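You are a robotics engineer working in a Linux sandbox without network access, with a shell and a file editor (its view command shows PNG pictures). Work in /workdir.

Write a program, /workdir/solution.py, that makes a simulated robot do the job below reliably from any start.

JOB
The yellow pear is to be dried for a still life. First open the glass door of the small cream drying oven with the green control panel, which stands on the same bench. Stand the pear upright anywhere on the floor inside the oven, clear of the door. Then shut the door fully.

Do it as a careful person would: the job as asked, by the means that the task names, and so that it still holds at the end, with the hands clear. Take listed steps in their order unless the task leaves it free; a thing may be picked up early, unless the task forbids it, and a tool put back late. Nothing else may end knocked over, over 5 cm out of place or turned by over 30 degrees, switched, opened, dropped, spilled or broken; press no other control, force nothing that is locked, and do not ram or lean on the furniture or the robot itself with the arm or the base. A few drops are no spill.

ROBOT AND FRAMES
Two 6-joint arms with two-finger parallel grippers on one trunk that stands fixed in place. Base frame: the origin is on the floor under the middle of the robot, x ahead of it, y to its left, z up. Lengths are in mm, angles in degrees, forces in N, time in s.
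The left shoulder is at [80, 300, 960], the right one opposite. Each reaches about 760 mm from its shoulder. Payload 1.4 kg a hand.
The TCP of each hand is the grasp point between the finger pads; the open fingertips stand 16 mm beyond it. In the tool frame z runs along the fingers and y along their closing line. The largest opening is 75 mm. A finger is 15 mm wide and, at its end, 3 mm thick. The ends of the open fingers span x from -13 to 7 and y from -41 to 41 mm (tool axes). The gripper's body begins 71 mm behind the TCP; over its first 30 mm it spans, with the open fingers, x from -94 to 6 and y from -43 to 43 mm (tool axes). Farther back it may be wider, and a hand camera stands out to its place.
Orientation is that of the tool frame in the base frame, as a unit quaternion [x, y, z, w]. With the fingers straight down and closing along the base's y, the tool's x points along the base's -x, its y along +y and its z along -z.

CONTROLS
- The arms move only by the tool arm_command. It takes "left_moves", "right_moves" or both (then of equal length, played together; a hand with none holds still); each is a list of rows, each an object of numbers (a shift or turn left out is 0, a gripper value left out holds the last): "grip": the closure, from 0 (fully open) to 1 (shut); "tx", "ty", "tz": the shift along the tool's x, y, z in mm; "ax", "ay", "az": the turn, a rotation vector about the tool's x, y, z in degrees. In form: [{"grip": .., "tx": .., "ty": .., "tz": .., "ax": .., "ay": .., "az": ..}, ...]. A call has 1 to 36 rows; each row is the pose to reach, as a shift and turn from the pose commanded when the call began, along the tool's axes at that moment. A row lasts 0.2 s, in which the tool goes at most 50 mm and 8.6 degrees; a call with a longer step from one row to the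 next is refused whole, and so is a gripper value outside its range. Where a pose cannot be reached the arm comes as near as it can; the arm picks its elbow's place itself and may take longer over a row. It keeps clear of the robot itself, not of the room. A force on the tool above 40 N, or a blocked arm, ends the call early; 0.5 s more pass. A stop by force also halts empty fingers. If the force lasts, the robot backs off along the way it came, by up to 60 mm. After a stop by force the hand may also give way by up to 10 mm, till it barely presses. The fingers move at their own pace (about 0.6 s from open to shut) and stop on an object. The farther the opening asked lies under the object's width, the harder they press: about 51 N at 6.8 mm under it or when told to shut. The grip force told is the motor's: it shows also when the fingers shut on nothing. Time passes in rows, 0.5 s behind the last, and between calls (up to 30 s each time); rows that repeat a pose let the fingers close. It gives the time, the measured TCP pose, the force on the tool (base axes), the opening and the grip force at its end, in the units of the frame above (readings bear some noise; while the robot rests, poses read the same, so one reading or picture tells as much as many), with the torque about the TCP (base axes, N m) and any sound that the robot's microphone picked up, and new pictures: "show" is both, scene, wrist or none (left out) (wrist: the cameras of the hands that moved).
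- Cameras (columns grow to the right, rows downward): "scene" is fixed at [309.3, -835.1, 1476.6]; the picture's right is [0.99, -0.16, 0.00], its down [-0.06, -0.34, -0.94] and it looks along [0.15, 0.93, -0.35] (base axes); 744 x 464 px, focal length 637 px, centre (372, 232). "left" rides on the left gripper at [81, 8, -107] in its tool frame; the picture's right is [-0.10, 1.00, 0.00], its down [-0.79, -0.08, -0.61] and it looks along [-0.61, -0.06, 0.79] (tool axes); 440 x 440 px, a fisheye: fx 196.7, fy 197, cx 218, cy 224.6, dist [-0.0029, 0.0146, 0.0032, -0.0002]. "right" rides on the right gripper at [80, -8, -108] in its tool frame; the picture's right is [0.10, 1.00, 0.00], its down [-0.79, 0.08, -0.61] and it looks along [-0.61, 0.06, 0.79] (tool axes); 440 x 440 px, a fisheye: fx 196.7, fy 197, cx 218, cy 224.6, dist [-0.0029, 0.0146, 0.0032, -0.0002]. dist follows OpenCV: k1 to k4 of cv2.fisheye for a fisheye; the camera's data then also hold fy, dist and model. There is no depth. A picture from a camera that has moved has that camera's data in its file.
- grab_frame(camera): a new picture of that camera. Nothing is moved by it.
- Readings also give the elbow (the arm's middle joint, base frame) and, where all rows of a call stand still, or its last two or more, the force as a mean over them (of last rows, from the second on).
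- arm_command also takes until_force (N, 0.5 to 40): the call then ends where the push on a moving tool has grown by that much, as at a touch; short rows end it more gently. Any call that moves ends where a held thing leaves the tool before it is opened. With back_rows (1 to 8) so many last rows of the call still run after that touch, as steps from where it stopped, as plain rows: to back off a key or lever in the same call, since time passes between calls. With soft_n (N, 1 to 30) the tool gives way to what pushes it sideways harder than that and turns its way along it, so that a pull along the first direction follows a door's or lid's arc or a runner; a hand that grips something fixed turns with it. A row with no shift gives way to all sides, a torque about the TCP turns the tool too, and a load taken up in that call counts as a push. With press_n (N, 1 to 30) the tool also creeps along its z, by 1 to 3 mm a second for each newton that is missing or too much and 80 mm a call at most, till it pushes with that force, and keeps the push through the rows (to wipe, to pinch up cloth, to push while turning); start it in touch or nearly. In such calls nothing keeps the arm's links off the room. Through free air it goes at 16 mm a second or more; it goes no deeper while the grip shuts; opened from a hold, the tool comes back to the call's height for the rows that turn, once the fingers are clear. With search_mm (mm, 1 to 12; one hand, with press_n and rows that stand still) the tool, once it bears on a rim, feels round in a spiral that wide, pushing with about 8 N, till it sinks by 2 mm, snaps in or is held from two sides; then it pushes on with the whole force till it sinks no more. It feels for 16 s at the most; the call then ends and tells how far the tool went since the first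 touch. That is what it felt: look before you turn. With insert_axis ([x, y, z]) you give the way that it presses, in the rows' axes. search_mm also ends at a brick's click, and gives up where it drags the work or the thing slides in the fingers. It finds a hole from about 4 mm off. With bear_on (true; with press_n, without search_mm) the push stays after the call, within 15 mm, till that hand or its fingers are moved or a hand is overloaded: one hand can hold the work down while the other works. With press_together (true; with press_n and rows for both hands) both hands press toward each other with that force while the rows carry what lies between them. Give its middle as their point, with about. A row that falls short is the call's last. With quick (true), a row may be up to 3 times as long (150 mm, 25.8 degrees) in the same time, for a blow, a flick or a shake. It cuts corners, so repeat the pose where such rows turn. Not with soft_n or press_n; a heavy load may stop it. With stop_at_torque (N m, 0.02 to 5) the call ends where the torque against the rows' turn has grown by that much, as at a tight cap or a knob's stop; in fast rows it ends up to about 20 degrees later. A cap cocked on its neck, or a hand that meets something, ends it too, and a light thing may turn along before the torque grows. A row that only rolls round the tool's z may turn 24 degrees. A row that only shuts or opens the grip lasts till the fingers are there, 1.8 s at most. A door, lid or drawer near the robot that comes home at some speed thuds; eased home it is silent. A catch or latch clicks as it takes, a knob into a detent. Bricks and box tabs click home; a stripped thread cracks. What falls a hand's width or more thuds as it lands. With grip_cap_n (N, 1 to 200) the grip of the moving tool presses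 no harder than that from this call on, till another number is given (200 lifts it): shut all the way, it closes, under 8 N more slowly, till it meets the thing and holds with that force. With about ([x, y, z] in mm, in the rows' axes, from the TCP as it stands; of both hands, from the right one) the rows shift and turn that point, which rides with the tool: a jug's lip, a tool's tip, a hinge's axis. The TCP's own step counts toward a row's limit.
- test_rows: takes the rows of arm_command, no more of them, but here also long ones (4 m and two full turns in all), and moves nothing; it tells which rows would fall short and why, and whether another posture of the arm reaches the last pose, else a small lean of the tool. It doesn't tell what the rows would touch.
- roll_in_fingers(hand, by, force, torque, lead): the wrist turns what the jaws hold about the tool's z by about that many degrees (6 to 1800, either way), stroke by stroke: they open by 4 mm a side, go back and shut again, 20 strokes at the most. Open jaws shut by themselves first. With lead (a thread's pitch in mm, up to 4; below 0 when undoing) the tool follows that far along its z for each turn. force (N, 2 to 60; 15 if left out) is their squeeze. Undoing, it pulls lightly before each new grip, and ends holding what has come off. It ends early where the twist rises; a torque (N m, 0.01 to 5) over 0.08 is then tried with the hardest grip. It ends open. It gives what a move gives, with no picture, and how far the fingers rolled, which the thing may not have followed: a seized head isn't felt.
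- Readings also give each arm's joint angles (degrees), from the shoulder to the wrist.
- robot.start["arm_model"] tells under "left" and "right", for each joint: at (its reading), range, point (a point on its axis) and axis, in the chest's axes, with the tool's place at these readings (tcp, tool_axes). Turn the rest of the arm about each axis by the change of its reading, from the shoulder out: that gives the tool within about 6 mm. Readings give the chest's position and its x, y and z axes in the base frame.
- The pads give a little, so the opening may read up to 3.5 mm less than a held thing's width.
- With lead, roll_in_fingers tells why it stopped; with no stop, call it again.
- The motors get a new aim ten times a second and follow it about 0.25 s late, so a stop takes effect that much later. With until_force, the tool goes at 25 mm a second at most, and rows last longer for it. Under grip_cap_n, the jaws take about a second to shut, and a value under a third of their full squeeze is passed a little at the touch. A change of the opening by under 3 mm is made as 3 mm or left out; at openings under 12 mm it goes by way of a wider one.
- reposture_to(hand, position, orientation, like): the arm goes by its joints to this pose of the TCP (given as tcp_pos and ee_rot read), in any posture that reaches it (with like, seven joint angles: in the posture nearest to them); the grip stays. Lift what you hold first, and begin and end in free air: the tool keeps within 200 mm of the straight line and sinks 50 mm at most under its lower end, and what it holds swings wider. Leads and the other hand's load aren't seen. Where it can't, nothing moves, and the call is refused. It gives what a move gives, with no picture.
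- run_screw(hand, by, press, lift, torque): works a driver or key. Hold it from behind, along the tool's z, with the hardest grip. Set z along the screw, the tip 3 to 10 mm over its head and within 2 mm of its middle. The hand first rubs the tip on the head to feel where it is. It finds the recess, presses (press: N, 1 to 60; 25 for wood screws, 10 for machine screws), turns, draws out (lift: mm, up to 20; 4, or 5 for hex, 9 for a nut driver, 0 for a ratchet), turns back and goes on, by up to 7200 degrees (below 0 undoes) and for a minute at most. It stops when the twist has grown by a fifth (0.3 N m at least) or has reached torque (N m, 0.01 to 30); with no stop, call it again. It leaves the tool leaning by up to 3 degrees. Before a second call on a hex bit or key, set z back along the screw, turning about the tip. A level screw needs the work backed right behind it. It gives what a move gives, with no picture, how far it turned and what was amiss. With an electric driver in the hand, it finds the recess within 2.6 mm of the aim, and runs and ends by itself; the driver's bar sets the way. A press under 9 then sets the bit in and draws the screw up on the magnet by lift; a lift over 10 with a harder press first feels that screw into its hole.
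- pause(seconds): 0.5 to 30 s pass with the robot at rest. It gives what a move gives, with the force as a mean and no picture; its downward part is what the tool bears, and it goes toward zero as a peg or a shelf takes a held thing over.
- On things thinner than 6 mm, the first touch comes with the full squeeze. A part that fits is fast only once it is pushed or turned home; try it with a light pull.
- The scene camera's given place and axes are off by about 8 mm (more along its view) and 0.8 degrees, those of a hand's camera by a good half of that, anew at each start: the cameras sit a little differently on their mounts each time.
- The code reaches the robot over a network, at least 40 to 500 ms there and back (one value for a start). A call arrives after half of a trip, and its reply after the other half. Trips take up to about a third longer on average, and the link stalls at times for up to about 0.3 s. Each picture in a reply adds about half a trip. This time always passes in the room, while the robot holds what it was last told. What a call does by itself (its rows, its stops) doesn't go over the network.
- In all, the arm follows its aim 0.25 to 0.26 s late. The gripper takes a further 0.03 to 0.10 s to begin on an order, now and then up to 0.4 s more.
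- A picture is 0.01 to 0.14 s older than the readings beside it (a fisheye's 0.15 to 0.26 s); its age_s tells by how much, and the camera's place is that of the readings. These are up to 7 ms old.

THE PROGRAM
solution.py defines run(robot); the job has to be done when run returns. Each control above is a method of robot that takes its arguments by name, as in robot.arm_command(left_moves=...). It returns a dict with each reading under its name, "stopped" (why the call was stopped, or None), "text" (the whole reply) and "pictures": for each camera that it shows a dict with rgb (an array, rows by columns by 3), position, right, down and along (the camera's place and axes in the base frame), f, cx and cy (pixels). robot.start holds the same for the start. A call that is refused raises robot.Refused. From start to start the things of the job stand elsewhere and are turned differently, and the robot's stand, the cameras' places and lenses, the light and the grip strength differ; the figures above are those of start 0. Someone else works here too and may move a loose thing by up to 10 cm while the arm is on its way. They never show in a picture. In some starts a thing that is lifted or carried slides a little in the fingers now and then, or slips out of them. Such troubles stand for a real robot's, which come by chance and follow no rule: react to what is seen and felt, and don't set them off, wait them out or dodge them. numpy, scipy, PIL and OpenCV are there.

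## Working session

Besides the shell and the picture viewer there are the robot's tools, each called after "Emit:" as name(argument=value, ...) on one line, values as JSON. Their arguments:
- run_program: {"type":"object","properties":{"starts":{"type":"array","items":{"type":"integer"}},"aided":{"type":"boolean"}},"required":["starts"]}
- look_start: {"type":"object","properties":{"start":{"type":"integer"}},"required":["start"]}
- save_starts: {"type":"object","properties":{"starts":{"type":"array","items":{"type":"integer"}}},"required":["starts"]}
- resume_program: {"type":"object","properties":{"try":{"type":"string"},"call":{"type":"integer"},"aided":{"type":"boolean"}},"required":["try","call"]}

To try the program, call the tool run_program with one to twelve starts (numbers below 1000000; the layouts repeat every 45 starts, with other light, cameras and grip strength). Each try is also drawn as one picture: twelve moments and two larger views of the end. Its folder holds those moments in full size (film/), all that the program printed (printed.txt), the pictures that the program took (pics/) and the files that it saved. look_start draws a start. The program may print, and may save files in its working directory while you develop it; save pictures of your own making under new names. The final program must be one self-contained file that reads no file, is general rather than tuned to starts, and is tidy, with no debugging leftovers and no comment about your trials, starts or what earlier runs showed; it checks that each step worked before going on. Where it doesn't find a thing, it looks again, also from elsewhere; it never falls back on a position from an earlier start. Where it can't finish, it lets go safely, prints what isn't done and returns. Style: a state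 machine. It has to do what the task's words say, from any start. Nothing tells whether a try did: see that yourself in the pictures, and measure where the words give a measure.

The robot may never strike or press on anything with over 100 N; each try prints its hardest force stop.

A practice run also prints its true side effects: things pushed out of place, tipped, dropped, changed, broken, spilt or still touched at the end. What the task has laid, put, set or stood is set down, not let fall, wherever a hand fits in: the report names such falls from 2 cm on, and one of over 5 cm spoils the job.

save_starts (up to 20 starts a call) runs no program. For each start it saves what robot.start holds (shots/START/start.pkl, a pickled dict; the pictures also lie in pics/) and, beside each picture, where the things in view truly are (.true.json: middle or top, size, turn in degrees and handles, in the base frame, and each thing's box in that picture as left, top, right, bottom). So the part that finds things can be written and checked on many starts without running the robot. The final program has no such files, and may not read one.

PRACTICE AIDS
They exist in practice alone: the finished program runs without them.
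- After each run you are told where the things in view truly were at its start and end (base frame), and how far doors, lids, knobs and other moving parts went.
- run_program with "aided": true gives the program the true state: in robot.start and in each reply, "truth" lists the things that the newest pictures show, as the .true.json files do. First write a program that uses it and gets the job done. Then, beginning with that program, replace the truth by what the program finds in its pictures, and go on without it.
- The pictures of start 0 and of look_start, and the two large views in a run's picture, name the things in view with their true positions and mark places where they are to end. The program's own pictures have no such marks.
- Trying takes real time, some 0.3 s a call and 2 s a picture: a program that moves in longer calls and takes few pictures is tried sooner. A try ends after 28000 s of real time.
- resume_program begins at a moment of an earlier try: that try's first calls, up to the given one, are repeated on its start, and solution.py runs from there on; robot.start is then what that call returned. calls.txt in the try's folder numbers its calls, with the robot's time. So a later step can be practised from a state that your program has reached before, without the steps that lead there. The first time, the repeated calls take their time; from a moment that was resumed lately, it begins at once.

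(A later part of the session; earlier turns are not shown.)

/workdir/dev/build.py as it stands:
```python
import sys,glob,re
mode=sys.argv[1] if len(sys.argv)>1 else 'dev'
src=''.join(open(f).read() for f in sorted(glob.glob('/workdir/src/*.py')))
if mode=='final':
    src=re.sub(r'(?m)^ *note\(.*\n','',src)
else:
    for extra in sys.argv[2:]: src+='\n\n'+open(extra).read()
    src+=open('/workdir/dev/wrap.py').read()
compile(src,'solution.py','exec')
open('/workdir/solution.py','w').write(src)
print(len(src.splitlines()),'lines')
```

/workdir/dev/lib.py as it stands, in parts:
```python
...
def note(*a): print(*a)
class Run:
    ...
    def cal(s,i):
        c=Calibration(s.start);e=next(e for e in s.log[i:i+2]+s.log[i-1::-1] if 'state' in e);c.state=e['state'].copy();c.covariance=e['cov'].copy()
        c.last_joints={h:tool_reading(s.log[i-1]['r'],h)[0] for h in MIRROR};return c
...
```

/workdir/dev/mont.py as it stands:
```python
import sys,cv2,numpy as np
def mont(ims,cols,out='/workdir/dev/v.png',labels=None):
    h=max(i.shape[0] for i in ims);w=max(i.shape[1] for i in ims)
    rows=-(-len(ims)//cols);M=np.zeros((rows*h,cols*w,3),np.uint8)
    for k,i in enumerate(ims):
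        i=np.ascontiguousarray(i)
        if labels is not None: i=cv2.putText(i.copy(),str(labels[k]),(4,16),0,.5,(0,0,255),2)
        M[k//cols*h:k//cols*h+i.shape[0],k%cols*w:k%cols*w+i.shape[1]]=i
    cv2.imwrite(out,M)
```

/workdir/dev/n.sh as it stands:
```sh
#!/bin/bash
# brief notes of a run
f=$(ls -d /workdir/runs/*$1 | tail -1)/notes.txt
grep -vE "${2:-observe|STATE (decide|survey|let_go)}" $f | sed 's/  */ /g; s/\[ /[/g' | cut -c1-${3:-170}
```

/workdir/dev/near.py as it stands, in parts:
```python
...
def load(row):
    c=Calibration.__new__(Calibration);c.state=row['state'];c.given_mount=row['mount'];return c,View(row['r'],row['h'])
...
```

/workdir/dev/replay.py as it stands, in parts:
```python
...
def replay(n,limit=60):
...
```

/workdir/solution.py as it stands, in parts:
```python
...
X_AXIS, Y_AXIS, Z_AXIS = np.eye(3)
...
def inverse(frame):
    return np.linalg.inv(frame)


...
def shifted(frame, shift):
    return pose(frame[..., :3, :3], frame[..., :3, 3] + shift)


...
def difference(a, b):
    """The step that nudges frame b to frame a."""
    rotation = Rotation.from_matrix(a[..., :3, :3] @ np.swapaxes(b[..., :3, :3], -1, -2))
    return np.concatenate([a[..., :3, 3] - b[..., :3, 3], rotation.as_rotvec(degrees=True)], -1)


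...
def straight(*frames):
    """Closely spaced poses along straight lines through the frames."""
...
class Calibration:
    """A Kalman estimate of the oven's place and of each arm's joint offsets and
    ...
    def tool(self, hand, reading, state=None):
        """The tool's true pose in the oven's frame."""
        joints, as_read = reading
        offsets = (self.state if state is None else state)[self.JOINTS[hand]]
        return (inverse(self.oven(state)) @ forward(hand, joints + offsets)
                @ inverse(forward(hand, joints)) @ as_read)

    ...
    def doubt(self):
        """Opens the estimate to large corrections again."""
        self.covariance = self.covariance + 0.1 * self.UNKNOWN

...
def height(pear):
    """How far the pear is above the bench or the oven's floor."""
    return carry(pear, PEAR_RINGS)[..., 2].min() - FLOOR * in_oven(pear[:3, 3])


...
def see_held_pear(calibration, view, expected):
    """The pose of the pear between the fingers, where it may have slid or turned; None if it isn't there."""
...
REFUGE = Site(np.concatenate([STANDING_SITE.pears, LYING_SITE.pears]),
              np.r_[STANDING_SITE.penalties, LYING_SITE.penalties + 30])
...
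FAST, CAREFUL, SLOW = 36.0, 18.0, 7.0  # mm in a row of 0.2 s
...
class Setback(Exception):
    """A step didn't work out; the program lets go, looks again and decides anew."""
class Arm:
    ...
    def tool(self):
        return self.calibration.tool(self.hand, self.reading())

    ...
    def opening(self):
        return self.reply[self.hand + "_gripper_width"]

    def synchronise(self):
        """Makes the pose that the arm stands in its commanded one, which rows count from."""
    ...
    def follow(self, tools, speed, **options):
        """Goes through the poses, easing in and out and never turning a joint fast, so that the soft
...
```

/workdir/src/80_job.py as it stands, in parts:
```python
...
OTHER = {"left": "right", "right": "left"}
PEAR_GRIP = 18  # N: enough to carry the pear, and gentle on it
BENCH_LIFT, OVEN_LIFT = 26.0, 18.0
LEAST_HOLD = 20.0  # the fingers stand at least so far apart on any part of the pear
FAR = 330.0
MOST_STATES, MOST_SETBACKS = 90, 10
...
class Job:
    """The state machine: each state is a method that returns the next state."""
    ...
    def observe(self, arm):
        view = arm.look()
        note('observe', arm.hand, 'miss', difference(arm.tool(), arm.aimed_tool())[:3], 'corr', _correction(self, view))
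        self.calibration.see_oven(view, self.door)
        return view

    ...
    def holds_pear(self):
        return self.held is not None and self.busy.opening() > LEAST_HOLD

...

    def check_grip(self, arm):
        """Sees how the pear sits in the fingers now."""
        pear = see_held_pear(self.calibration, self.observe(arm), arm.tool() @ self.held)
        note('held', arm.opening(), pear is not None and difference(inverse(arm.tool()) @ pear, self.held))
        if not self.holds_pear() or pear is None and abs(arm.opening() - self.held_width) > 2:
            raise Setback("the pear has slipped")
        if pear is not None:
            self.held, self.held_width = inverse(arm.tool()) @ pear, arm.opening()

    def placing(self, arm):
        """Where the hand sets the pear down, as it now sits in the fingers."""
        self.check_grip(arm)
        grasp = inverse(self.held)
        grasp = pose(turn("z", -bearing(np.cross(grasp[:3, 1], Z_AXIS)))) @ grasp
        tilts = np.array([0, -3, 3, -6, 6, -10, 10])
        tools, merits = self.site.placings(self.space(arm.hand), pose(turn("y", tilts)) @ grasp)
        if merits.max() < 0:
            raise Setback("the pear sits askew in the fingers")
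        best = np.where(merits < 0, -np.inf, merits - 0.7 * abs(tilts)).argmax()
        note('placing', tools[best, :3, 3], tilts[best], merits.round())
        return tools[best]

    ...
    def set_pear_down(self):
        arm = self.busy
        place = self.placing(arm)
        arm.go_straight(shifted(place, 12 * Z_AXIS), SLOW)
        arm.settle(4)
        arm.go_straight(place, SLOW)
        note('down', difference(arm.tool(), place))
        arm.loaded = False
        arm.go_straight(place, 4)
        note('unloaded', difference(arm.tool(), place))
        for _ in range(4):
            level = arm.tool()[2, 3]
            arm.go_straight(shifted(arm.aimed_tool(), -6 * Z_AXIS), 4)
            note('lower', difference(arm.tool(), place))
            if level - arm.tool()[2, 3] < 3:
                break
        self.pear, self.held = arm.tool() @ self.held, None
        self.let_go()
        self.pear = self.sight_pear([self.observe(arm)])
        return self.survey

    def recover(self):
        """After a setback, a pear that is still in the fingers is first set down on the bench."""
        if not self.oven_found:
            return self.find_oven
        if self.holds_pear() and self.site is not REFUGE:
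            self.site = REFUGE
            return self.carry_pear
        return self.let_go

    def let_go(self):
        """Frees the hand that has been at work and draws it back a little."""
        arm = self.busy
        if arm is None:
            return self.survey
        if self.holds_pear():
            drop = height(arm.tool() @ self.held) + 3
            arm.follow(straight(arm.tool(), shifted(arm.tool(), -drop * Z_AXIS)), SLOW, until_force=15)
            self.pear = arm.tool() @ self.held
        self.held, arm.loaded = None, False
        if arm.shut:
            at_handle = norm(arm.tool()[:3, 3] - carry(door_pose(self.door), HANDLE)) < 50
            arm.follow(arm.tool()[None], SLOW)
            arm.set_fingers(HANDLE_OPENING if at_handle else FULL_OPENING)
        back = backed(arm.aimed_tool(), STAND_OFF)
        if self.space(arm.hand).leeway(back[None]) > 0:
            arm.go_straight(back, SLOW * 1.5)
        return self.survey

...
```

View /workdir/dev/v.png

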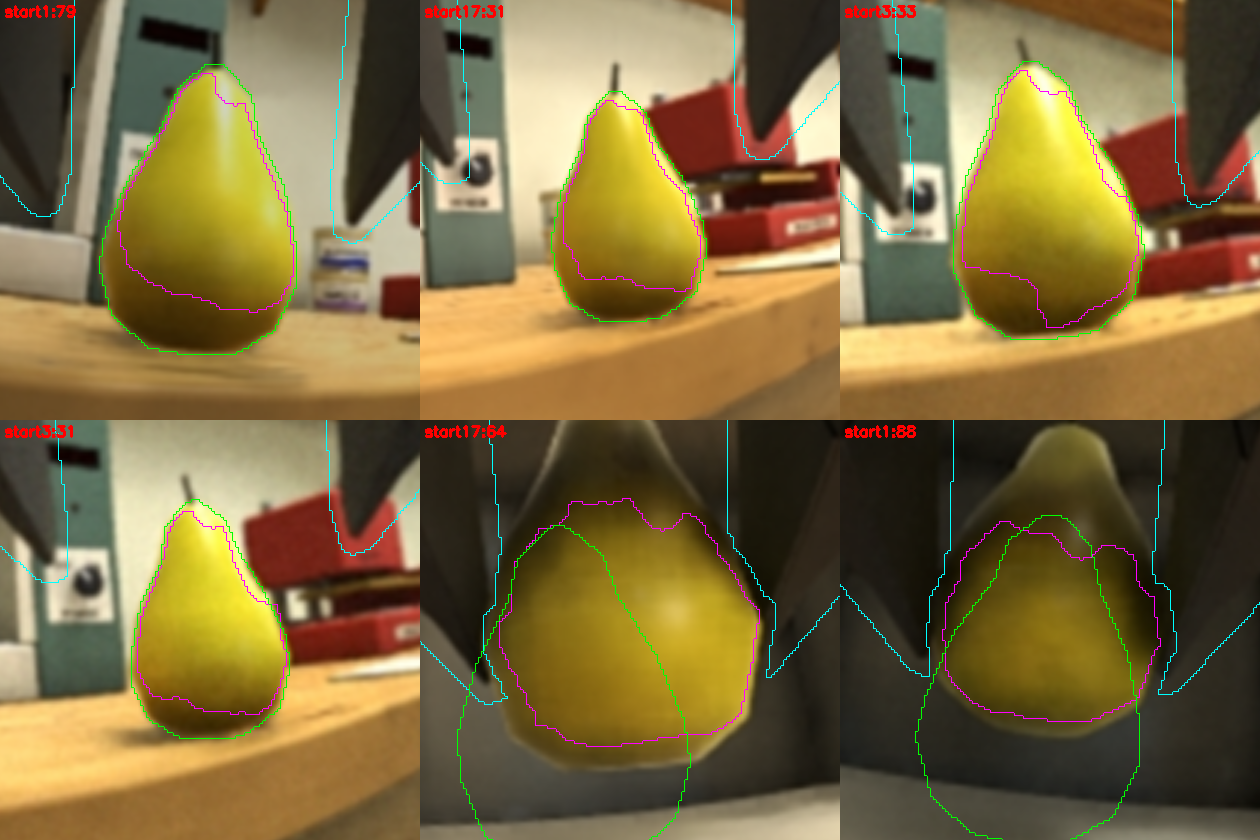

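```bash
cd /workdir && python - <<'E'
import pickle,glob
for d in sorted(glob.glob('runs/01[2-9]_*')+glob.glob('runs/02*')):
    try: L=pickle.load(open(d+'/log.pkl','rb'))['log']
    except Exception: continue
    s=''
    for i,e in enumerate(L):
        if e['kw'].get('grip_cap_n',200)<100:
            h='left' if 'left_moves' in e['kw'] else 'right'
            j=i
            while j+1<len(L) and L[j+1]['r'][h+'_gripper_width']<70 and L[j+1]['r'][h+'_gripper_width']>20: j+=1
            s+=f" | {e['kw']['grip_cap_n']}:{e['r'][h+'_gripper_width']}/{e['r'][h+'_gripper_force']:.0f}>{L[j]['r'][h+'_gripper_width']}/{L[j]['r'][h+'_gripper_force']:.0f}"
    if s: print(d[5:],s[:260])
E
ls runs/016_start1; grep -il broken -r runs/016_start1 | head; grep -i -o ".\{80\}broken.\{80\}" -r runs/016_start1/*.txt | head
```

```text
015_start0  | 36:62.1/28>62.1/28 | 36:61.7/27>61.7/28
015_start16  | 36:59.0/28>59.0/28
016_start1  | 36:58.0/31>57.4/31 | 36:56.5/32>56.5/31 | 36:56.0/33>56.0/33 | 36:55.7/33>55.7/34 | 36:56.0/33>55.4/34 | 36:55.4/32>55.1/32 | 36:56.3/31>56.3/31 | 36:55.1/34>55.1/34
016_start17  | 36:59.5/29>27.9/0 | 36:58.0/27>56.1/27
016_start18  | 36:61.9/29>61.9/29 | 36:61.2/30>61.2/29
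016_start20  | 36:58.6/31>58.6/31 | 36:60.3/30>60.3/29 | 36:58.9/31>58.9/30 | 36:58.3/31>58.3/30 | 36:59.4/32>59.4/31 | 36:59.2/32>59.2/31 | 36:60.0/32>60.0/31 | 36:60.0/29>60.0/29
016_start21  | 36:61.3/32>60.5/32
016_start5  | 36:60.5/27>59.8/27 | 36:59.5/27>58.4/27
020_start1  | 18:62.6/12>22.6/13 | 18:62.9/13>62.9/13 | 18:60.9/14>56.5/14
020_start17  | 18:62.7/14>28.7/0 | 18:63.2/15>63.1/14
020_start2  | 18:61.9/14>61.9/15
020_start3  | 18:62.4/15>62.4/16
calls.txt
film
film.png
indep.pkl
log.pkl
notes.txt
pics
printed.txt
replay.pkl
solution.py
```

```bash
cd /workdir && python - <<'E'
import pickle
L=pickle.load(open('runs/020_start1/log.pkl','rb'))['log']
open('solution.py','w').write(f'''
def run(robot):
    a={L[19]['kw']!r}
    b={L[20]['kw']!r}
    a['grip_cap_n']=27
    for kw in (a,b):
        r=robot.arm_command(**kw);print(r['stopped'],r['right_gripper_width'],r['right_gripper_force'],r['right_tcp_pos'])
    r=robot.pause(seconds=2);print(r['stopped'],r['right_gripper_width'],r['right_gripper_force'],r['right_tcp_pos'])
''')
E
sed -n 18,23p runs/020_start1/calls.txt | cut -c1-120
```

```text
18 41.5 s arm_command
19 44.9 s arm_command
20 47.5 s arm_command
21 50.7 s arm_command
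22 51.5 s reposture_to
23 54.1 s arm_command
```

Emit:
resume_program(try="020_start1", call=19)

```text
start 1: the program ran to its end; ended at 53 s after 3 calls; force stops 0; side effects: sill pear is still touched; picture: runs/021_start1/film.png
truly, at the start (base frame, mm): drying cabinet door middle [690.0, -286.0, 1050.0], turned to 0.0 degrees (shut 0.0, open 115.0); pear middle [516.0, -441.0, 928.0], turned 155.0 degrees; drying cabinet floor top [830.0, -280.0, 930.0], turned -90.0 degrees; orange polymer plate middle [461.0, 240.0, 881.0], turned -88.0 degrees; yellow polymer plate middle [461.0, 420.0, 881.0], turned -90.0 degrees; bird film negative middle [456.0, -115.0, 880.0], turned -91.0 degrees; cyanotype sheet middle [461.0, 60.0, 880.0], turned -90.0 degrees; cream coaster blank middle [456.0, -610.0, 882.0], turned -90.0 degrees; exposure unit start button middle [626.0, 150.0, 975.0], slid to -0.0 (shut 0.0, open 4.0); plate bench far left drawer middle [609.0, 127.0, 760.0], slid to 0.0 (shut 0.0, open 360.0); exposure unit middle [706.0, 300.0, 925.0], turned -90.0 degrees; plate bench left drawer middle [609.0, -558.0, 760.0], slid to 0.0 (shut 0.0, open 360.0); exposure unit lid middle [705.0, 351.0, 995.0], turned to -0.0 degrees (shut 0.0, open 92.0); drying cabinet power switch middle [685.0, -485.0, 980.0], turned to 0.0 degrees (shut 0.0, open 90.0); hare transfer film middle [451.0, -725.0, 880.0], turned -90.0 degrees
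truly, at the end (base frame, mm): drying cabinet door middle [690.0, -286.0, 1050.0], turned to 0.0 degrees (shut 0.0, open 115.0); pear middle [515.0, -442.0, 929.0], turned 158.0 degrees; drying cabinet power switch middle [685.0, -485.0, 980.0], turned to 0.0 degrees (shut 0.0, open 90.0); cream coaster blank middle [456.0, -610.0, 882.0], turned -90.0 degrees; plate bench left drawer middle [609.0, -558.0, 760.0], slid to 0.0 (shut 0.0, open 360.0); hare transfer film middle [451.0, -725.0, 880.0], turned -90.0 degrees; bird film negative middle [456.0, -115.0, 880.0], turned -91.0 degrees; cyanotype sheet middle [461.0, 60.0, 880.0], turned -90.0 degrees; drying cabinet middle [850.0, -325.0, 1025.0], turned -90.0 degrees; orange polymer plate middle [461.0, 240.0, 881.0], turned -88.0 degrees; boat transfer film middle [451.0, -835.0, 880.0], turned -90.0 degrees; heat press die middle [656.0, -850.0, 964.0], slid to 0.0 (shut 0.0, open 24.0); exposure unit start button middle [626.0, 150.0, 975.0], slid to -0.0 (shut 0.0, open 4.0); yellow polymer plate middle [461.0, 420.0, 881.0], turned -90.0 degrees
truly, parts that move: drying cabinet door turns from 0 (shut) to 115 (open) degrees: 0 at the start, 0 to 0 on the way, 0 at the end; exposure unit start button slides from 0 (shut) to 4 (open) mm: -0 at the start, -0 to -0 on the way, -0 at the end; plate bench far left drawer slides from 0 (shut) to 360 (open) mm: 0 at the start, 0 to 0 on the way, 0 at the end; plate bench left drawer slides from 0 (shut) to 360 (open) mm: 0 at the start, 0 to 0 on the way, 0 at the end; exposure unit lid turns from 0 (shut) to 92 (open) degrees: -0 at the start, -0 to -0 on the way, -0 at the end; drying cabinet power switch turns from 0 (shut) to 90 (open) degrees: 0 at the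 start, 0 to 0 on the way, 0 at the end; heat press die slides from 0 (shut) to 24 (open) mm: 0 at the start, 0 to 0 on the way, 0 at the end
None 60.9 25.5 [516.7, -440.0, 904.2]
stopped in row 10 (right hand): the held thing left the tool; the commanded pose is now the measured one 43.8 5.4 [519.9, -440.8, 936.5]
None 40.6 28.4 [519.7, -441.3, 936.5]
```

```bash
cd /workdir && python - <<'E'
s=open('src/80_job.py').read()
def rep(a,b,cnt=1):
    global s
    assert s.count(a)>=1,a
    s=s.replace(a,b,cnt)
def between(a,b,new):
    global s
    i=s.index(a);j=s.index(b,i);s=s[:i]+new+s[j:]
rep('PEAR_GRIP = 18 ','PEAR_GRIP = 20 ')
between('    def check_grip(self','    def placing','''    def check_grip(self, arm):
        """Sees how the pear sits in the fingers now; False if that is in doubt."""
        pear = see_held_pear(self.calibration, self.observe(arm), arm.tool() @ self.held)
        note('held', arm.opening(), pear is not None and difference(inverse(arm.tool()) @ pear, self.held))
        if pear is not None and self.holds_pear():
            self.held, self.held_width = inverse(arm.tool()) @ pear, arm.opening()
        return abs(arm.opening() - self.held_width) < 2

''')
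rep('''        self.check_grip(arm)
        grasp = inverse(self.held)''','''        if not self.check_grip(arm) or arm.opening() < FIRM_HOLD:
            raise Setback("the pear is slipping")
        grasp = inverse(self.held)''')
rep('LEAST_HOLD = 20.0  # the fingers stand at least so far apart on any part of the pear\n','FIRM_HOLD, LEAST_HOLD = 50.0, 20.0  # the fingers stand wider apart than this on its belly, and on its neck\n')
rep('''        """After a setback, a pear that is still in the fingers is first set down on the bench."""''','''        """After a setback, a pear that is still firm in the fingers is first set down on the bench."""''')
rep('''        if self.holds_pear() and self.site is not REFUGE:''','''        if self.holds_pear() and self.busy.opening() > FIRM_HOLD and self.site is not REFUGE:''')
rep('''        if self.holds_pear():
            drop = height(arm.tool() @ self.held) + 3
            arm.follow(straight(arm.tool(), shifted(arm.tool(), -drop * Z_AXIS)), SLOW, until_force=15)
            self.pear = arm.tool() @ self.held
        self.held, arm.loaded = None, False
''','''        arm.loaded = False
        if self.holds_pear() and self.check_grip(arm):
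            drop = max(height(arm.tool() @ self.held), 0) + 2
            arm.follow(straight(arm.tool(), shifted(arm.tool(), -drop * Z_AXIS)), SLOW, until_force=15)
        self.held = None
''')
rep('''        """Frees the hand that has been at work and draws it back a little."""''','''        """Frees the hand that has been at work and draws it back a little.
        A pear that still hangs in the fingers is lowered first."""''')
open('src/80_job.py','w').write(s)
E
cat > dev/resume.py <<'E'
# usage: resume.py RUN CALL STATE  -> builds solution.py that continues from there with the logged calibration
import sys,pickle,base64,subprocess;sys.path.insert(0,'/workdir/dev')
from lib import *
R=Run(sys.argv[1]);i=int(sys.argv[2]);e=R.log[i];c=R.cal(i)
import os
if os.path.exists(R.dir+'/replay.pkl'):
    S=pickle.load(open(R.dir+'/replay.pkl','rb'));k=max(k for k in S if k<=i);c.state,c.covariance=S[k]
start={k:v for k,v in R.start.items() if k=='truth'}
blob=base64.b64encode(pickle.dumps(dict(cal=c.__dict__,door=e['door'],start=start))).decode()
open('/tmp/resume_extra.py','w').write(f'''
import pickle as _p,base64 as _b
_D=_p.loads(_b.b64decode({blob!r}))
def _cinit(self,start): self.__dict__.update(_D['cal'])
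Calibration.__init__=_cinit
Calibration.see_fingers=lambda s,v:0
_View=View
def _init0(self,robot):
    global View
    View=lambda *a:None
    _init00(self,robot);View=_View
    robot.start.update(_D['start']);self.door=_D['door'];self.oven_found=True;self.pressed_home=self.door==0
    for arm in self.arms.values(): arm.synchronise()
    self.find_oven=self.{sys.argv[3] if len(sys.argv)>3 else 'survey'}
_init00=Job.__init__
Job.__init__=_init0
''')
subprocess.run('python /workdir/dev/build.py dev /tmp/resume_extra.py',shell=True)
E
python dev/resume.py 016_start17 58
```

```text
1625 lines
```

Emit:
resume_program(try="016_start17", call=58, aided=true)

```text
start 17: the program ran to its end; ended at 469 s after 98 calls; force stops 0; side effects: none; picture: runs/022_start17/film.png
truly, at the start (base frame, mm): drying cabinet door middle [690.0, 64.0, 1050.0], turned to 0.0 degrees (shut 0.0, open 115.0); pear middle [430.0, -63.0, 928.0], turned 178.0 degrees; cream coaster blank middle [456.0, -260.0, 882.0], turned -90.0 degrees; hare transfer film middle [451.0, -375.0, 880.0], turned -90.0 degrees; bird film negative middle [456.0, 235.0, 880.0], turned -91.0 degrees; cyanotype sheet middle [461.0, 410.0, 880.0], turned -90.0 degrees; boat transfer film middle [451.0, -485.0, 880.0], turned -90.0 degrees; orange polymer plate middle [461.0, 590.0, 881.0], turned -88.0 degrees; plate bench left drawer middle [609.0, -208.0, 760.0], slid to 0.0 (shut 0.0, open 360.0); white coaster blank middle [478.0, -598.0, 882.0], turned 0.0 degrees; plate bench far left drawer middle [609.0, 477.0, 760.0], slid to 0.0 (shut 0.0, open 360.0); exposure unit start button middle [626.0, 500.0, 975.0], slid to -0.0 (shut 0.0, open 4.0); heat press die middle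 [656.0, -500.0, 964.0], slid to 0.0 (shut 0.0, open 24.0); drying cabinet power switch middle [685.0, -135.0, 980.0], turned to 0.0 degrees (shut 0.0, open 90.0); heat press power switch middle [576.0, -638.0, 920.0], turned to 0.0 degrees (shut 0.0, open 90.0); screen squeegee middle [458.0, -720.0, 891.0], turned -90.0 degrees
truly, at the end (base frame, mm): drying cabinet door middle [690.0, 64.0, 1050.0], turned to 0.0 degrees (shut 0.0, open 115.0); pear middle [764.0, 104.0, 979.0], turned 27.0 degrees; drying cabinet floor top [830.0, 70.0, 930.0], turned -90.0 degrees; cream coaster blank middle [456.0, -260.0, 882.0], turned -90.0 degrees; bird film negative middle [456.0, 235.0, 880.0], turned -91.0 degrees; hare transfer film middle [451.0, -375.0, 880.0], turned -90.0 degrees; cyanotype sheet middle [461.0, 410.0, 880.0], turned -90.0 degrees; boat transfer film middle [451.0, -485.0, 880.0], turned -90.0 degrees; drying cabinet power switch middle [685.0, -135.0, 980.0], turned to 0.0 degrees (shut 0.0, open 90.0)
truly, parts that move: drying cabinet door turns from 0 (shut) to 115 (open) degrees: 0 at the start, 0 to 108.6 on the way, 0 at the end; plate bench left drawer slides from 0 (shut) to 360 (open) mm: 0 at the start, 0 to 0 on the way, 0 at the end; plate bench far left drawer slides from 0 (shut) to 360 (open) mm: 0 at the start, 0 to 0 on the way, 0 at the end; exposure unit start button slides from 0 (shut) to 4 (open) mm: -0 at the start, -0 to -0 on the way, -0 at the end; heat press die slides from 0 (shut) to 24 (open) mm: 0 at the start, 0 to 0 on the way, 0 at the end; drying cabinet power switch turns from 0 (shut) to 90 (open) degrees: 0 at the start, 0 to 0 on the way, 0 at the end; heat press power switch turns from 0 (shut) to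 90 (open) degrees: 0 at the start, 0 to 0 on the way, 0 at the end; heat press lever turns from 0 (shut) to 42 (open) degrees: -0 at the start, -0 to -0 on the way, -0 at the end
Done: the pear stands in the oven and the door is shut.
```

```bash
cd /workdir && dev/n.sh 022_start17 'observe|STATE (decide|survey|let_go)|door|home|stroke|wanted|lower|unloaded' 140 | head -60
```

```text
[4] sight [(514, '[-278.2 -369.3 30.8]', 113), (342, '[-277.1 -369.3 30.7]', 113)] TRUE [-299.2 -370. 3.5] 113 107.8
[4] STATE take_pear 173.6
[7] sight [(249, '[-282.1 -369.9 31.8]', 113)] TRUE [-299.2 -370. 3.5] 113 107.8
[9] sight [(190, '[-281.6 -370.8 31.2]', 113)] TRUE [-299.2 -370. 3.5] 113 107.8
[14] gripped 60.4 17.3 [0.9 0.7 4.3] 113.0
[14] STATE carry_pear 173.6
[16] held 60.4 [-0.3 -1.1 2.3 0.3 -3.4 0.8] TRUE [-300.2 -373. 32.5] 112 107.8
[16] placing [-165.1 -351.4 35.3] 0 [129. 128. 129. 128. 129. 126. 129.]
[17] STATE set_pear_down 173.6
[18] held 60.4 [2.3 0.2 0.4 -0.4 -1.6 -1.1] TRUE [-179.1 -342.4 32.5] 112 107.8
[18] placing [-164. -352.7 37.2] 0 [129. 129. 130. 128. 130. 128. 130.]
[20] down [2.5 1.1 4.7 0.4 -0.6 -0.1]
[26] sight [(187, '[-165.5 -351. 31.5]', 113)] TRUE [-177.1 -343.4 3.5] 113 107.8
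[30] sight [(572, '[-163.6 -354.8 31.1]', 113), (440, '[-160.2 -352.9 29.8]', 113)] TRUE [-177.1 -343.4 3.5] 113 107.8
[30] STATE take_pear 244.5
[33] sight [(195, '[-164.2 -353.9 32.5]', 113)] TRUE [-177.1 -343.4 3.5] 113 107.8
[36] gripped 60.4 18.1 [-3.8 1.3 1.9] 113.0
[36] STATE carry_pear 244.5
[38] held 60.2 [2. -0.5 2.7 -0. -2.1 0. ] TRUE [-178.1 -342.4 28.5] 113 107.8
[38] placing [-221.8 -326.2 29.7] 0 [129. 129. 128. 129. 128. 128. 128.]
[40] STATE set_pear_down 244.5
[41] held 60.4 [-1.4 0.2 1.8 0.3 -0.4 -1. ] TRUE [-216.1 -325.3 58.5] 3 107.8
[41] placing [-223.8 -327.1 28.9] 0 [127. 127. 127. 128. 127. 127. 127.]
[43] down [0.6 -0.1 0.5 -0.1 0. -0.1]
[49] sight [(193, '[-217.4 -324.3 31. ]', 0)] TRUE [-217.1 -323.3 30.5] 0 107.8
[53] sight [(519, '[-213.4 -324.5 30.7]', 0), (410, '[-206. -320.6 28. ]', 0)] TRUE [-217.1 -323.3 30.5] 0 107.8
[53] STATE take_pear 313.8
[56] sight [(256, '[-215.7 -323.3 31.3]', 0)] TRUE [-217.1 -323.3 30.5] 0 107.8
[58] sight [(194, '[-214.2 -322.4 31.1]', 0)] TRUE [-217.1 -323.3 30.5] 0 107.8
[61] gripped 61.9 16.7 [-3.8 0.4 2.6] 0.0
[61] STATE carry_pear 337.8
[63] held 61.9 [-1.2 0.7 2.6 -0.2 0. 0.7] TRUE [-217.1 -323.3 52.5] 0 107.8
[63] placing [65.4 -124.6 77.2] 0 [123. 118. 121. -1. 116. -1. -1.]
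[65] held 61.9 [0.1 -0.1 2.1 0.2 -3.6 -0.6] TRUE [-48.3 -104.8 103.5] 1 107.8
[65] placing [63.5 -124.1 78. ] -3 [122. 124. 116. 120. -1. -1. -1.]
[66] STATE set_pear_down 358.9
[67] held 61.0 [-0.7 -0.1 1.1 0.5 3.7 -1. ] TRUE [65.6 -124.2 104.5] 1 107.8
[67] placing [70.3 -123.7 77.6] 0 [125. 118. 122. -1. 118. -1. -1.]
[71] down [2.4 1.4 0.5 0.1 -0.2 0.3]
[77] sight [(195, '[80.6 -125.3 81. ]', 0)] TRUE [79.6 -124.3 80.5] 0 107.8
[81] sight [(651, '[74.4 -124.8 79.3]', 0), (719, '[81.2 -126.3 79.6]', 0)] TRUE [79.6 -124.3 80.5] 0 107.8
[81] STATE take_handle 393.7
[98] cpu 38
```

View /workdir/runs/022_start17/film.png

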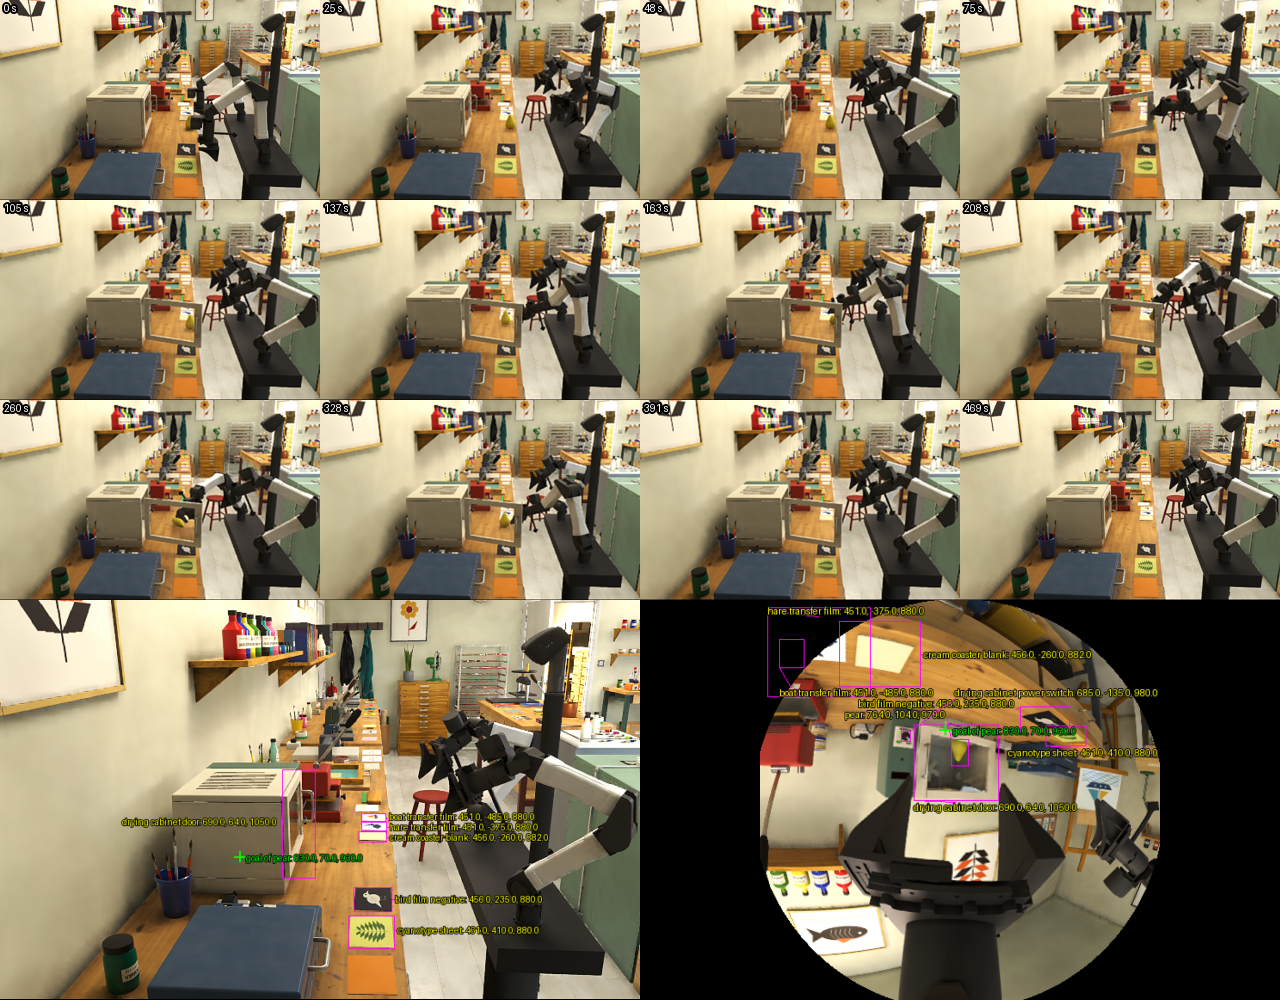

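```bash
cd /workdir && python dev/build.py dev && python - <<'E'
import pickle
s=pickle.load(open('runs/020_start2/log.pkl','rb'))
for e in s['log']:
    t=e['r'].get('truth') or []
    t=t['things'] if isinstance(t,dict) else t
    x=[a for a in t if a['name']=='drying cabinet floor']
    if x: print(x[0]);break
E
```

```text
1607 lines
{'name': 'drying cabinet floor', 'top': [830.0, 120.0, 930.0], 'size': [270.0, 240.0], 'yaw': -90.0}
```

Emit:
run_program(starts=[4,6,7,8,9,24], aided=true)

```text
start 4: the program ran to its end; ended at 210 s after 69 calls; force stops 0; side effects: none; picture: runs/023_start4/film.png
truly, at the start (base frame, mm): drying cabinet door middle [690.0, -286.0, 1050.0], turned to 0.0 degrees (shut 0.0, open 115.0); pear middle [444.0, -439.0, 928.0], turned 103.0 degrees; orange polymer plate middle [461.0, 240.0, 881.0], turned -88.0 degrees; yellow polymer plate middle [461.0, 420.0, 881.0], turned -90.0 degrees; bird film negative middle [456.0, -115.0, 880.0], turned -91.0 degrees; cyanotype sheet middle [461.0, 60.0, 880.0], turned -90.0 degrees; cream coaster blank middle [456.0, -610.0, 882.0], turned -90.0 degrees; exposure unit start button middle [626.0, 150.0, 975.0], slid to -0.0 (shut 0.0, open 4.0); plate bench far left drawer middle [609.0, 127.0, 760.0], slid to 0.0 (shut 0.0, open 360.0); exposure unit middle [706.0, 300.0, 925.0], turned -90.0 degrees; plate bench left drawer middle [609.0, -558.0, 760.0], slid to 0.0 (shut 0.0, open 360.0); exposure unit lid middle [705.0, 351.0, 995.0], turned to -0.0 degrees (shut 0.0, open 92.0); drying cabinet power switch middle [685.0, -485.0, 980.0], turned to 0.0 degrees (shut 0.0, open 90.0); hare transfer film middle [451.0, -725.0, 880.0], turned -90.0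 degrees
truly, at the end (base frame, mm): drying cabinet door middle [690.0, -286.0, 1050.0], turned to 0.0 degrees (shut 0.0, open 115.0); pear middle [765.0, -285.0, 979.0], turned 124.0 degrees; drying cabinet floor top [830.0, -280.0, 930.0], turned -90.0 degrees; cyanotype sheet middle [461.0, 60.0, 880.0], turned -90.0 degrees; orange polymer plate middle [461.0, 240.0, 881.0], turned -88.0 degrees; bird film negative middle [456.0, -115.0, 880.0], turned -91.0 degrees; cream coaster blank middle [456.0, -610.0, 882.0], turned -90.0 degrees; exposure unit start button middle [626.0, 150.0, 975.0], slid to -0.0 (shut 0.0, open 4.0); drying cabinet power switch middle [685.0, -485.0, 980.0], turned to 0.0 degrees (shut 0.0, open 90.0)
truly, parts that move: drying cabinet door turns from 0 (shut) to 115 (open) degrees: 0 at the start, 0 to 84.9 on the way, 0 at the end; exposure unit start button slides from 0 (shut) to 4 (open) mm: -0 at the start, -0 to -0 on the way, -0 at the end; plate bench far left drawer slides from 0 (shut) to 360 (open) mm: 0 at the start, 0 to 0 on the way, 0 at the end; plate bench left drawer slides from 0 (shut) to 360 (open) mm: 0 at the start, 0 to 0 on the way, 0 at the end; exposure unit lid turns from 0 (shut) to 92 (open) degrees: -0 at the start, -0 to -0 on the way, -0 at the end; drying cabinet power switch turns from 0 (shut) to 90 (open) degrees: 0 at the start, 0 to 0 on the way, 0 at the end; drying cabinet fan turns from 0 (shut) to 360 (open) degrees: -0 at the start, -0 to -0 on the way, 0 at the end; heat press die slides from 0 (shut) to 24 (open) mm: 0 at the start, 0 to 0 on the way, 0 at the end
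Done: the pear stands in the oven and the door is shut.

start 6: the program ran to its end; ended at 33 s after 12 calls; force stops 0; side effects: none; picture: runs/023_start6/film.png
truly, at the start (base frame, mm): drying cabinet door middle [840.0, -36.0, 1050.0], turned to 0.0 degrees (shut 0.0, open 115.0); pear middle [675.0, -176.0, 928.0], turned -125.0 degrees; cyanotype sheet middle [611.0, 310.0, 880.0], turned -90.0 degrees; cream coaster blank middle [606.0, -360.0, 882.0], turned -90.0 degrees; hare transfer film middle [601.0, -475.0, 880.0], turned -90.0 degrees; bird film negative middle [606.0, 135.0, 880.0], turned -91.0 degrees; orange polymer plate middle [611.0, 490.0, 881.0], turned -88.0 degrees; boat transfer film middle [601.0, -585.0, 880.0], turned -90.0 degrees; plate bench left drawer middle [759.0, -308.0, 760.0], slid to 0.0 (shut 0.0, open 360.0); plate bench far left drawer middle [759.0, 377.0, 760.0], slid to 0.0 (shut 0.0, open 360.0); exposure unit start button middle [776.0, 400.0, 975.0], slid to -0.0 (shut 0.0, open 4.0); yellow polymer plate middle [611.0, 670.0, 881.0], turned -90.0 degrees
truly, at the end (base frame, mm): drying cabinet door middle [840.0, -36.0, 1050.0], turned to 0.0 degrees (shut 0.0, open 115.0); pear middle [675.0, -176.0, 928.0], turned -125.0 degrees; cream coaster blank middle [606.0, -360.0, 882.0], turned -90.0 degrees; bird film negative middle [606.0, 135.0, 880.0], turned -91.0 degrees
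truly, parts that move: drying cabinet door turns from 0 (shut) to 115 (open) degrees: 0 at the start, 0 to 0 on the way, 0 at the end; plate bench left drawer slides from 0 (shut) to 360 (open) mm: 0 at the start, 0 to 0 on the way, 0 at the end; plate bench far left drawer slides from 0 (shut) to 360 (open) mm: 0 at the start, 0 to 0 on the way, 0 at the end; exposure unit start button slides from 0 (shut) to 4 (open) mm: -0 at the start, -0 to -0 on the way, -0 at the end
Not done, as neither arm reaches into the oven: the pear doesn't stand in the oven.

start 7: the program ran to its end; ended at 430 s after 146 calls; force stops 0; side effects: none; picture: runs/023_start7/film.png
truly, at the start (base frame, mm): drying cabinet door middle [690.0, 114.0, 1050.0], turned to 0.0 degrees (shut 0.0, open 115.0); pear middle [529.0, -25.0, 928.0], turned 176.0 degrees; hare transfer film middle [451.0, -325.0, 880.0], turned -90.0 degrees; bird film negative middle [456.0, 285.0, 880.0], turned -91.0 degrees; cream coaster blank middle [456.0, -210.0, 882.0], turned -90.0 degrees; boat transfer film middle [451.0, -435.0, 880.0], turned -90.0 degrees; cyanotype sheet middle [461.0, 460.0, 880.0], turned -90.0 degrees; white coaster blank middle [478.0, -548.0, 882.0], turned 0.0 degrees; plate bench left drawer middle [609.0, -158.0, 760.0], slid to 0.0 (shut 0.0, open 360.0); orange polymer plate middle [461.0, 640.0, 881.0], turned -88.0 degrees; heat press die middle [656.0, -450.0, 964.0], slid to 0.0 (shut 0.0, open 24.0); heat press power switch middle [576.0, -588.0, 920.0], turned to 0.0 degrees (shut 0.0, open 90.0); screen squeegee middle [458.0, -670.0, 891.0], turned -90.0 degrees; plate bench far left drawer middle [609.0, 527.0, 760.0], slid to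 0.0 (shut 0.0, open 360.0); exposure unit start button middle [626.0, 550.0, 975.0], slid to -0.0 (shut 0.0, open 4.0); heat press middle [689.0, -492.0, 990.0], turned -90.0 degrees
truly, at the end (base frame, mm): drying cabinet door middle [690.0, 114.0, 1050.0], turned to 0.0 degrees (shut 0.0, open 115.0); pear middle [768.0, 131.0, 979.0], turned -155.0 degrees; drying cabinet floor top [830.0, 120.0, 930.0], turned -90.0 degrees; cream coaster blank middle [456.0, -210.0, 882.0], turned -90.0 degrees; bird film negative middle [456.0, 285.0, 880.0], turned -91.0 degrees; hare transfer film middle [451.0, -325.0, 880.0], turned -90.0 degrees; boat transfer film middle [451.0, -435.0, 880.0], turned -90.0 degrees; cyanotype sheet middle [461.0, 460.0, 880.0], turned -90.0 degrees; heat press lever middle [593.0, -450.0, 1194.0], turned to -0.0 degrees (shut 0.0, open 42.0)
truly, parts that move: drying cabinet door turns from 0 (shut) to 115 (open) degrees: 0 at the start, 0 to 103.8 on the way, 0 at the end; plate bench left drawer slides from 0 (shut) to 360 (open) mm: 0 at the start, 0 to 0 on the way, 0 at the end; heat press die slides from 0 (shut) to 24 (open) mm: 0 at the start, 0 to 0 on the way, 0 at the end; heat press power switch turns from 0 (shut) to 90 (open) degrees: 0 at the start, 0 to 0 on the way, 0 at the end; plate bench far left drawer slides from 0 (shut) to 360 (open) mm: 0 at the start, 0 to 0 on the way, 0 at the end; exposure unit start button slides from 0 (shut) to 4 (open) mm: -0 at the start, -0 to -0 on the way, -0 at the end; drying cabinet power switch turns from 0 (shut) to 90 (open) degrees: 0 at the start, 0 to 0 on the way, 0 at the end; heat press lever turns from 0 (shut) to 42 (open) degrees: -0 at the start, -0 to -0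 on the way, -0 at the end
Setback in take_pear: the pear is elsewhere than it was seen before
Setback in carry_pear: the right arm was stopped in row 8 (right hand): the held thing left the tool; the commanded pose is now the measured one
Setback in carry_pear: the right arm was stopped in row 11 (right hand): the held thing left the tool; the commanded pose is now the measured one
Done: the pear stands in the oven and the door is shut.

start 8: the program ran to its end; ended at 306 s after 107 calls; force stops 0; side effects: none; picture: runs/023_start8/film.png
truly, at the start (base frame, mm): drying cabinet door middle [690.0, 114.0, 1050.0], turned to 0.0 degrees (shut 0.0, open 115.0); pear middle [548.0, 21.0, 928.0], turned 9.0 degrees; hare transfer film middle [451.0, -325.0, 880.0], turned -90.0 degrees; bird film negative middle [456.0, 285.0, 880.0], turned -91.0 degrees; cream coaster blank middle [456.0, -210.0, 882.0], turned -90.0 degrees; boat transfer film middle [451.0, -435.0, 880.0], turned -90.0 degrees; cyanotype sheet middle [461.0, 460.0, 880.0], turned -90.0 degrees; white coaster blank middle [478.0, -548.0, 882.0], turned 0.0 degrees; plate bench left drawer middle [609.0, -158.0, 760.0], slid to 0.0 (shut 0.0, open 360.0); orange polymer plate middle [461.0, 640.0, 881.0], turned -88.0 degrees; heat press die middle [656.0, -450.0, 964.0], slid to 0.0 (shut 0.0, open 24.0); heat press power switch middle [576.0, -588.0, 920.0], turned to 0.0 degrees (shut 0.0, open 90.0); screen squeegee middle [458.0, -670.0, 891.0], turned -90.0 degrees; plate bench far left drawer middle [609.0, 527.0, 760.0], slid to 0.0 (shut 0.0, open 360.0); exposure unit start button middle [626.0, 550.0, 975.0], slid to -0.0 (shut 0.0, open 4.0); heat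 press middle [689.0, -492.0, 990.0], turned -90.0 degrees
truly, at the end (base frame, mm): drying cabinet door middle [690.0, 114.0, 1050.0], turned to 0.0 degrees (shut 0.0, open 115.0); pear middle [759.0, 129.0, 979.0], turned 11.0 degrees; drying cabinet floor top [830.0, 120.0, 930.0], turned -90.0 degrees; cream coaster blank middle [456.0, -210.0, 882.0], turned -90.0 degrees; bird film negative middle [456.0, 285.0, 880.0], turned -91.0 degrees; hare transfer film middle [451.0, -325.0, 880.0], turned -90.0 degrees; boat transfer film middle [451.0, -435.0, 880.0], turned -90.0 degrees; cyanotype sheet middle [461.0, 460.0, 880.0], turned -90.0 degrees; heat press lever middle [593.0, -450.0, 1194.0], turned to -0.0 degrees (shut 0.0, open 42.0)
truly, parts that move: drying cabinet door turns from 0 (shut) to 115 (open) degrees: 0 at the start, 0 to 102.7 on the way, 0 at the end; plate bench left drawer slides from 0 (shut) to 360 (open) mm: 0 at the start, 0 to 0 on the way, 0 at the end; heat press die slides from 0 (shut) to 24 (open) mm: 0 at the start, 0 to 0 on the way, 0 at the end; heat press power switch turns from 0 (shut) to 90 (open) degrees: 0 at the start, 0 to 0 on the way, 0 at the end; plate bench far left drawer slides from 0 (shut) to 360 (open) mm: 0 at the start, 0 to 0 on the way, 0 at the end; exposure unit start button slides from 0 (shut) to 4 (open) mm: -0 at the start, -0 to -0 on the way, -0 at the end; heat press lever turns from 0 (shut) to 42 (open) degrees: -0 at the start, -0 to -0 on the way, -0 at the end; drying cabinet power switch turns from 0 (shut) to 90 (open) degrees: 0 at the start, 0 to 0 on the way, 0 at the end
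Setback in take_pear: the pear is elsewhere than it was seen before
Done: the pear stands in the oven and the door is shut.

start 9: the program ran to its end; ended at 269 s after 95 calls; force stops 0; side effects: none; picture: runs/023_start9/film.png
truly, at the start (base frame, mm): drying cabinet door middle [690.0, 114.0, 1050.0], turned to 0.0 degrees (shut 0.0, open 115.0); pear middle [493.0, 29.0, 928.0], turned -31.0 degrees; hare transfer film middle [451.0, -325.0, 880.0], turned -90.0 degrees; bird film negative middle [456.0, 285.0, 880.0], turned -91.0 degrees; cream coaster blank middle [456.0, -210.0, 882.0], turned -90.0 degrees; boat transfer film middle [451.0, -435.0, 880.0], turned -90.0 degrees; cyanotype sheet middle [461.0, 460.0, 880.0], turned -90.0 degrees; white coaster blank middle [478.0, -548.0, 882.0], turned 0.0 degrees; plate bench left drawer middle [609.0, -158.0, 760.0], slid to 0.0 (shut 0.0, open 360.0); orange polymer plate middle [461.0, 640.0, 881.0], turned -88.0 degrees; heat press die middle [656.0, -450.0, 964.0], slid to 0.0 (shut 0.0, open 24.0); heat press power switch middle [576.0, -588.0, 920.0], turned to 0.0 degrees (shut 0.0, open 90.0); plate bench far left drawer middle [609.0, 527.0, 760.0], slid to 0.0 (shut 0.0, open 360.0); screen squeegee middle [458.0, -670.0, 891.0], turned -90.0 degrees; exposure unit start button middle [626.0, 550.0, 975.0], slid to -0.0 (shut 0.0, open 4.0); heat press middle [689.0, -492.0, 990.0], turned -90.0 degrees
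truly, at the end (base frame, mm): drying cabinet door middle [690.0, 114.0, 1050.0], turned to 0.0 degrees (shut 0.0, open 115.0); pear middle [765.0, 114.0, 979.0], turned -40.0 degrees; cream coaster blank middle [456.0, -210.0, 882.0], turned -90.0 degrees; bird film negative middle [456.0, 285.0, 880.0], turned -91.0 degrees; hare transfer film middle [451.0, -325.0, 880.0], turned -90.0 degrees; boat transfer film middle [451.0, -435.0, 880.0], turned -90.0 degrees; cyanotype sheet middle [461.0, 460.0, 880.0], turned -90.0 degrees; heat press lever middle [593.0, -450.0, 1194.0], turned to -0.0 degrees (shut 0.0, open 42.0)
truly, parts that move: drying cabinet door turns from 0 (shut) to 115 (open) degrees: 0 at the start, 0 to 103 on the way, 0 at the end; plate bench left drawer slides from 0 (shut) to 360 (open) mm: 0 at the start, 0 to 0 on the way, 0 at the end; heat press die slides from 0 (shut) to 24 (open) mm: 0 at the start, 0 to 0 on the way, 0 at the end; heat press power switch turns from 0 (shut) to 90 (open) degrees: 0 at the start, 0 to 0 on the way, 0 at the end; plate bench far left drawer slides from 0 (shut) to 360 (open) mm: 0 at the start, 0 to 0 on the way, 0 at the end; exposure unit start button slides from 0 (shut) to 4 (open) mm: -0 at the start, -0 to -0 on the way, -0 at the end; drying cabinet power switch turns from 0 (shut) to 90 (open) degrees: 0 at the start, 0 to 0 on the way, 0 at the end; heat press lever turns from 0 (shut) to 42 (open) degrees: -0 at the start, -0 to -0 on the way, -0 at the end
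Done: the pear stands in the oven and the door is shut.

start 24: the program ran to its end; ended at 263 s after 96 calls; force stops 0; side effects: none; picture: runs/023_start24/film.png
truly, at the start (base frame, mm): drying cabinet door middle [690.0, 314.0, 1050.0], turned to 0.0 degrees (shut 0.0, open 115.0); pear middle [465.0, 197.0, 928.0], turned -67.0 degrees; boat transfer film middle [451.0, -235.0, 880.0], turned -90.0 degrees; white coaster blank middle [478.0, -348.0, 882.0], turned 0.0 degrees; screen squeegee middle [458.0, -470.0, 891.0], turned -90.0 degrees; hare transfer film middle [451.0, -125.0, 880.0], turned -90.0 degrees; bird film negative middle [456.0, 485.0, 880.0], turned -91.0 degrees; heat press power switch middle [576.0, -388.0, 920.0], turned to 0.0 degrees (shut 0.0, open 90.0); cream coaster blank middle [456.0, -10.0, 882.0], turned -90.0 degrees; heat press die middle [656.0, -250.0, 964.0], slid to 0.0 (shut 0.0, open 24.0); cyanotype sheet middle [461.0, 660.0, 880.0], turned -90.0 degrees; heat press middle [689.0, -292.0, 990.0], turned -90.0 degrees; plate bench left drawer middle [609.0, 42.0, 760.0], slid to 0.0 (shut 0.0, open 360.0); heat press lever middle [593.0, -250.0, 1194.0], turned to -0.0 degrees (shut 0.0, open 42.0); drying cabinet power switch middle [685.0, 115.0, 980.0], turned to 0.0 degrees (shut 0.0, open 90.0)
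truly, at the end (base frame, mm): drying cabinet door middle [690.0, 314.0, 1050.0], turned to 0.0 degrees (shut 0.0, open 115.0); pear middle [764.0, 313.0, 979.0], turned -49.0 degrees; drying cabinet floor top [830.0, 320.0, 930.0], turned -90.0 degrees; hare transfer film middle [451.0, -125.0, 880.0], turned -90.0 degrees; boat transfer film middle [451.0, -235.0, 880.0], turned -90.0 degrees; cream coaster blank middle [456.0, -10.0, 882.0], turned -90.0 degrees; bird film negative middle [456.0, 485.0, 880.0], turned -91.0 degrees; heat press lever middle [593.0, -250.0, 1194.0], turned to -0.0 degrees (shut 0.0, open 42.0); white coaster blank middle [478.0, -348.0, 882.0], turned 0.0 degrees; drying cabinet power switch middle [685.0, 115.0, 980.0], turned to 0.0 degrees (shut 0.0, open 90.0)
truly, parts that move: drying cabinet door turns from 0 (shut) to 115 (open) degrees: 0 at the start, 0 to 78.6 on the way, 0 at the end; heat press power switch turns from 0 (shut) to 90 (open) degrees: 0 at the start, 0 to 0 on the way, 0 at the end; heat press die slides from 0 (shut) to 24 (open) mm: 0 at the start, 0 to 0 on the way, 0 at the end; plate bench left drawer slides from 0 (shut) to 360 (open) mm: 0 at the start, 0 to 0 on the way, 0 at the end; heat press lever turns from 0 (shut) to 42 (open) degrees: -0 at the start, -0 to -0 on the way, -0 at the end; drying cabinet power switch turns from 0 (shut) to 90 (open) degrees: 0 at the start, 0 to 0 on the way, 0 at the end; drying cabinet fan turns from 0 (shut) to 360 (open) degrees: -0 at the start, -0 to -0 on the way, -0 at the end; exposure unit start button slides from 0 (shut) to 4 (open) mm: -0 at the start, -0 to -0 on the way, -0 at the end
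Done: the pear stands in the oven and the door is shut.
```

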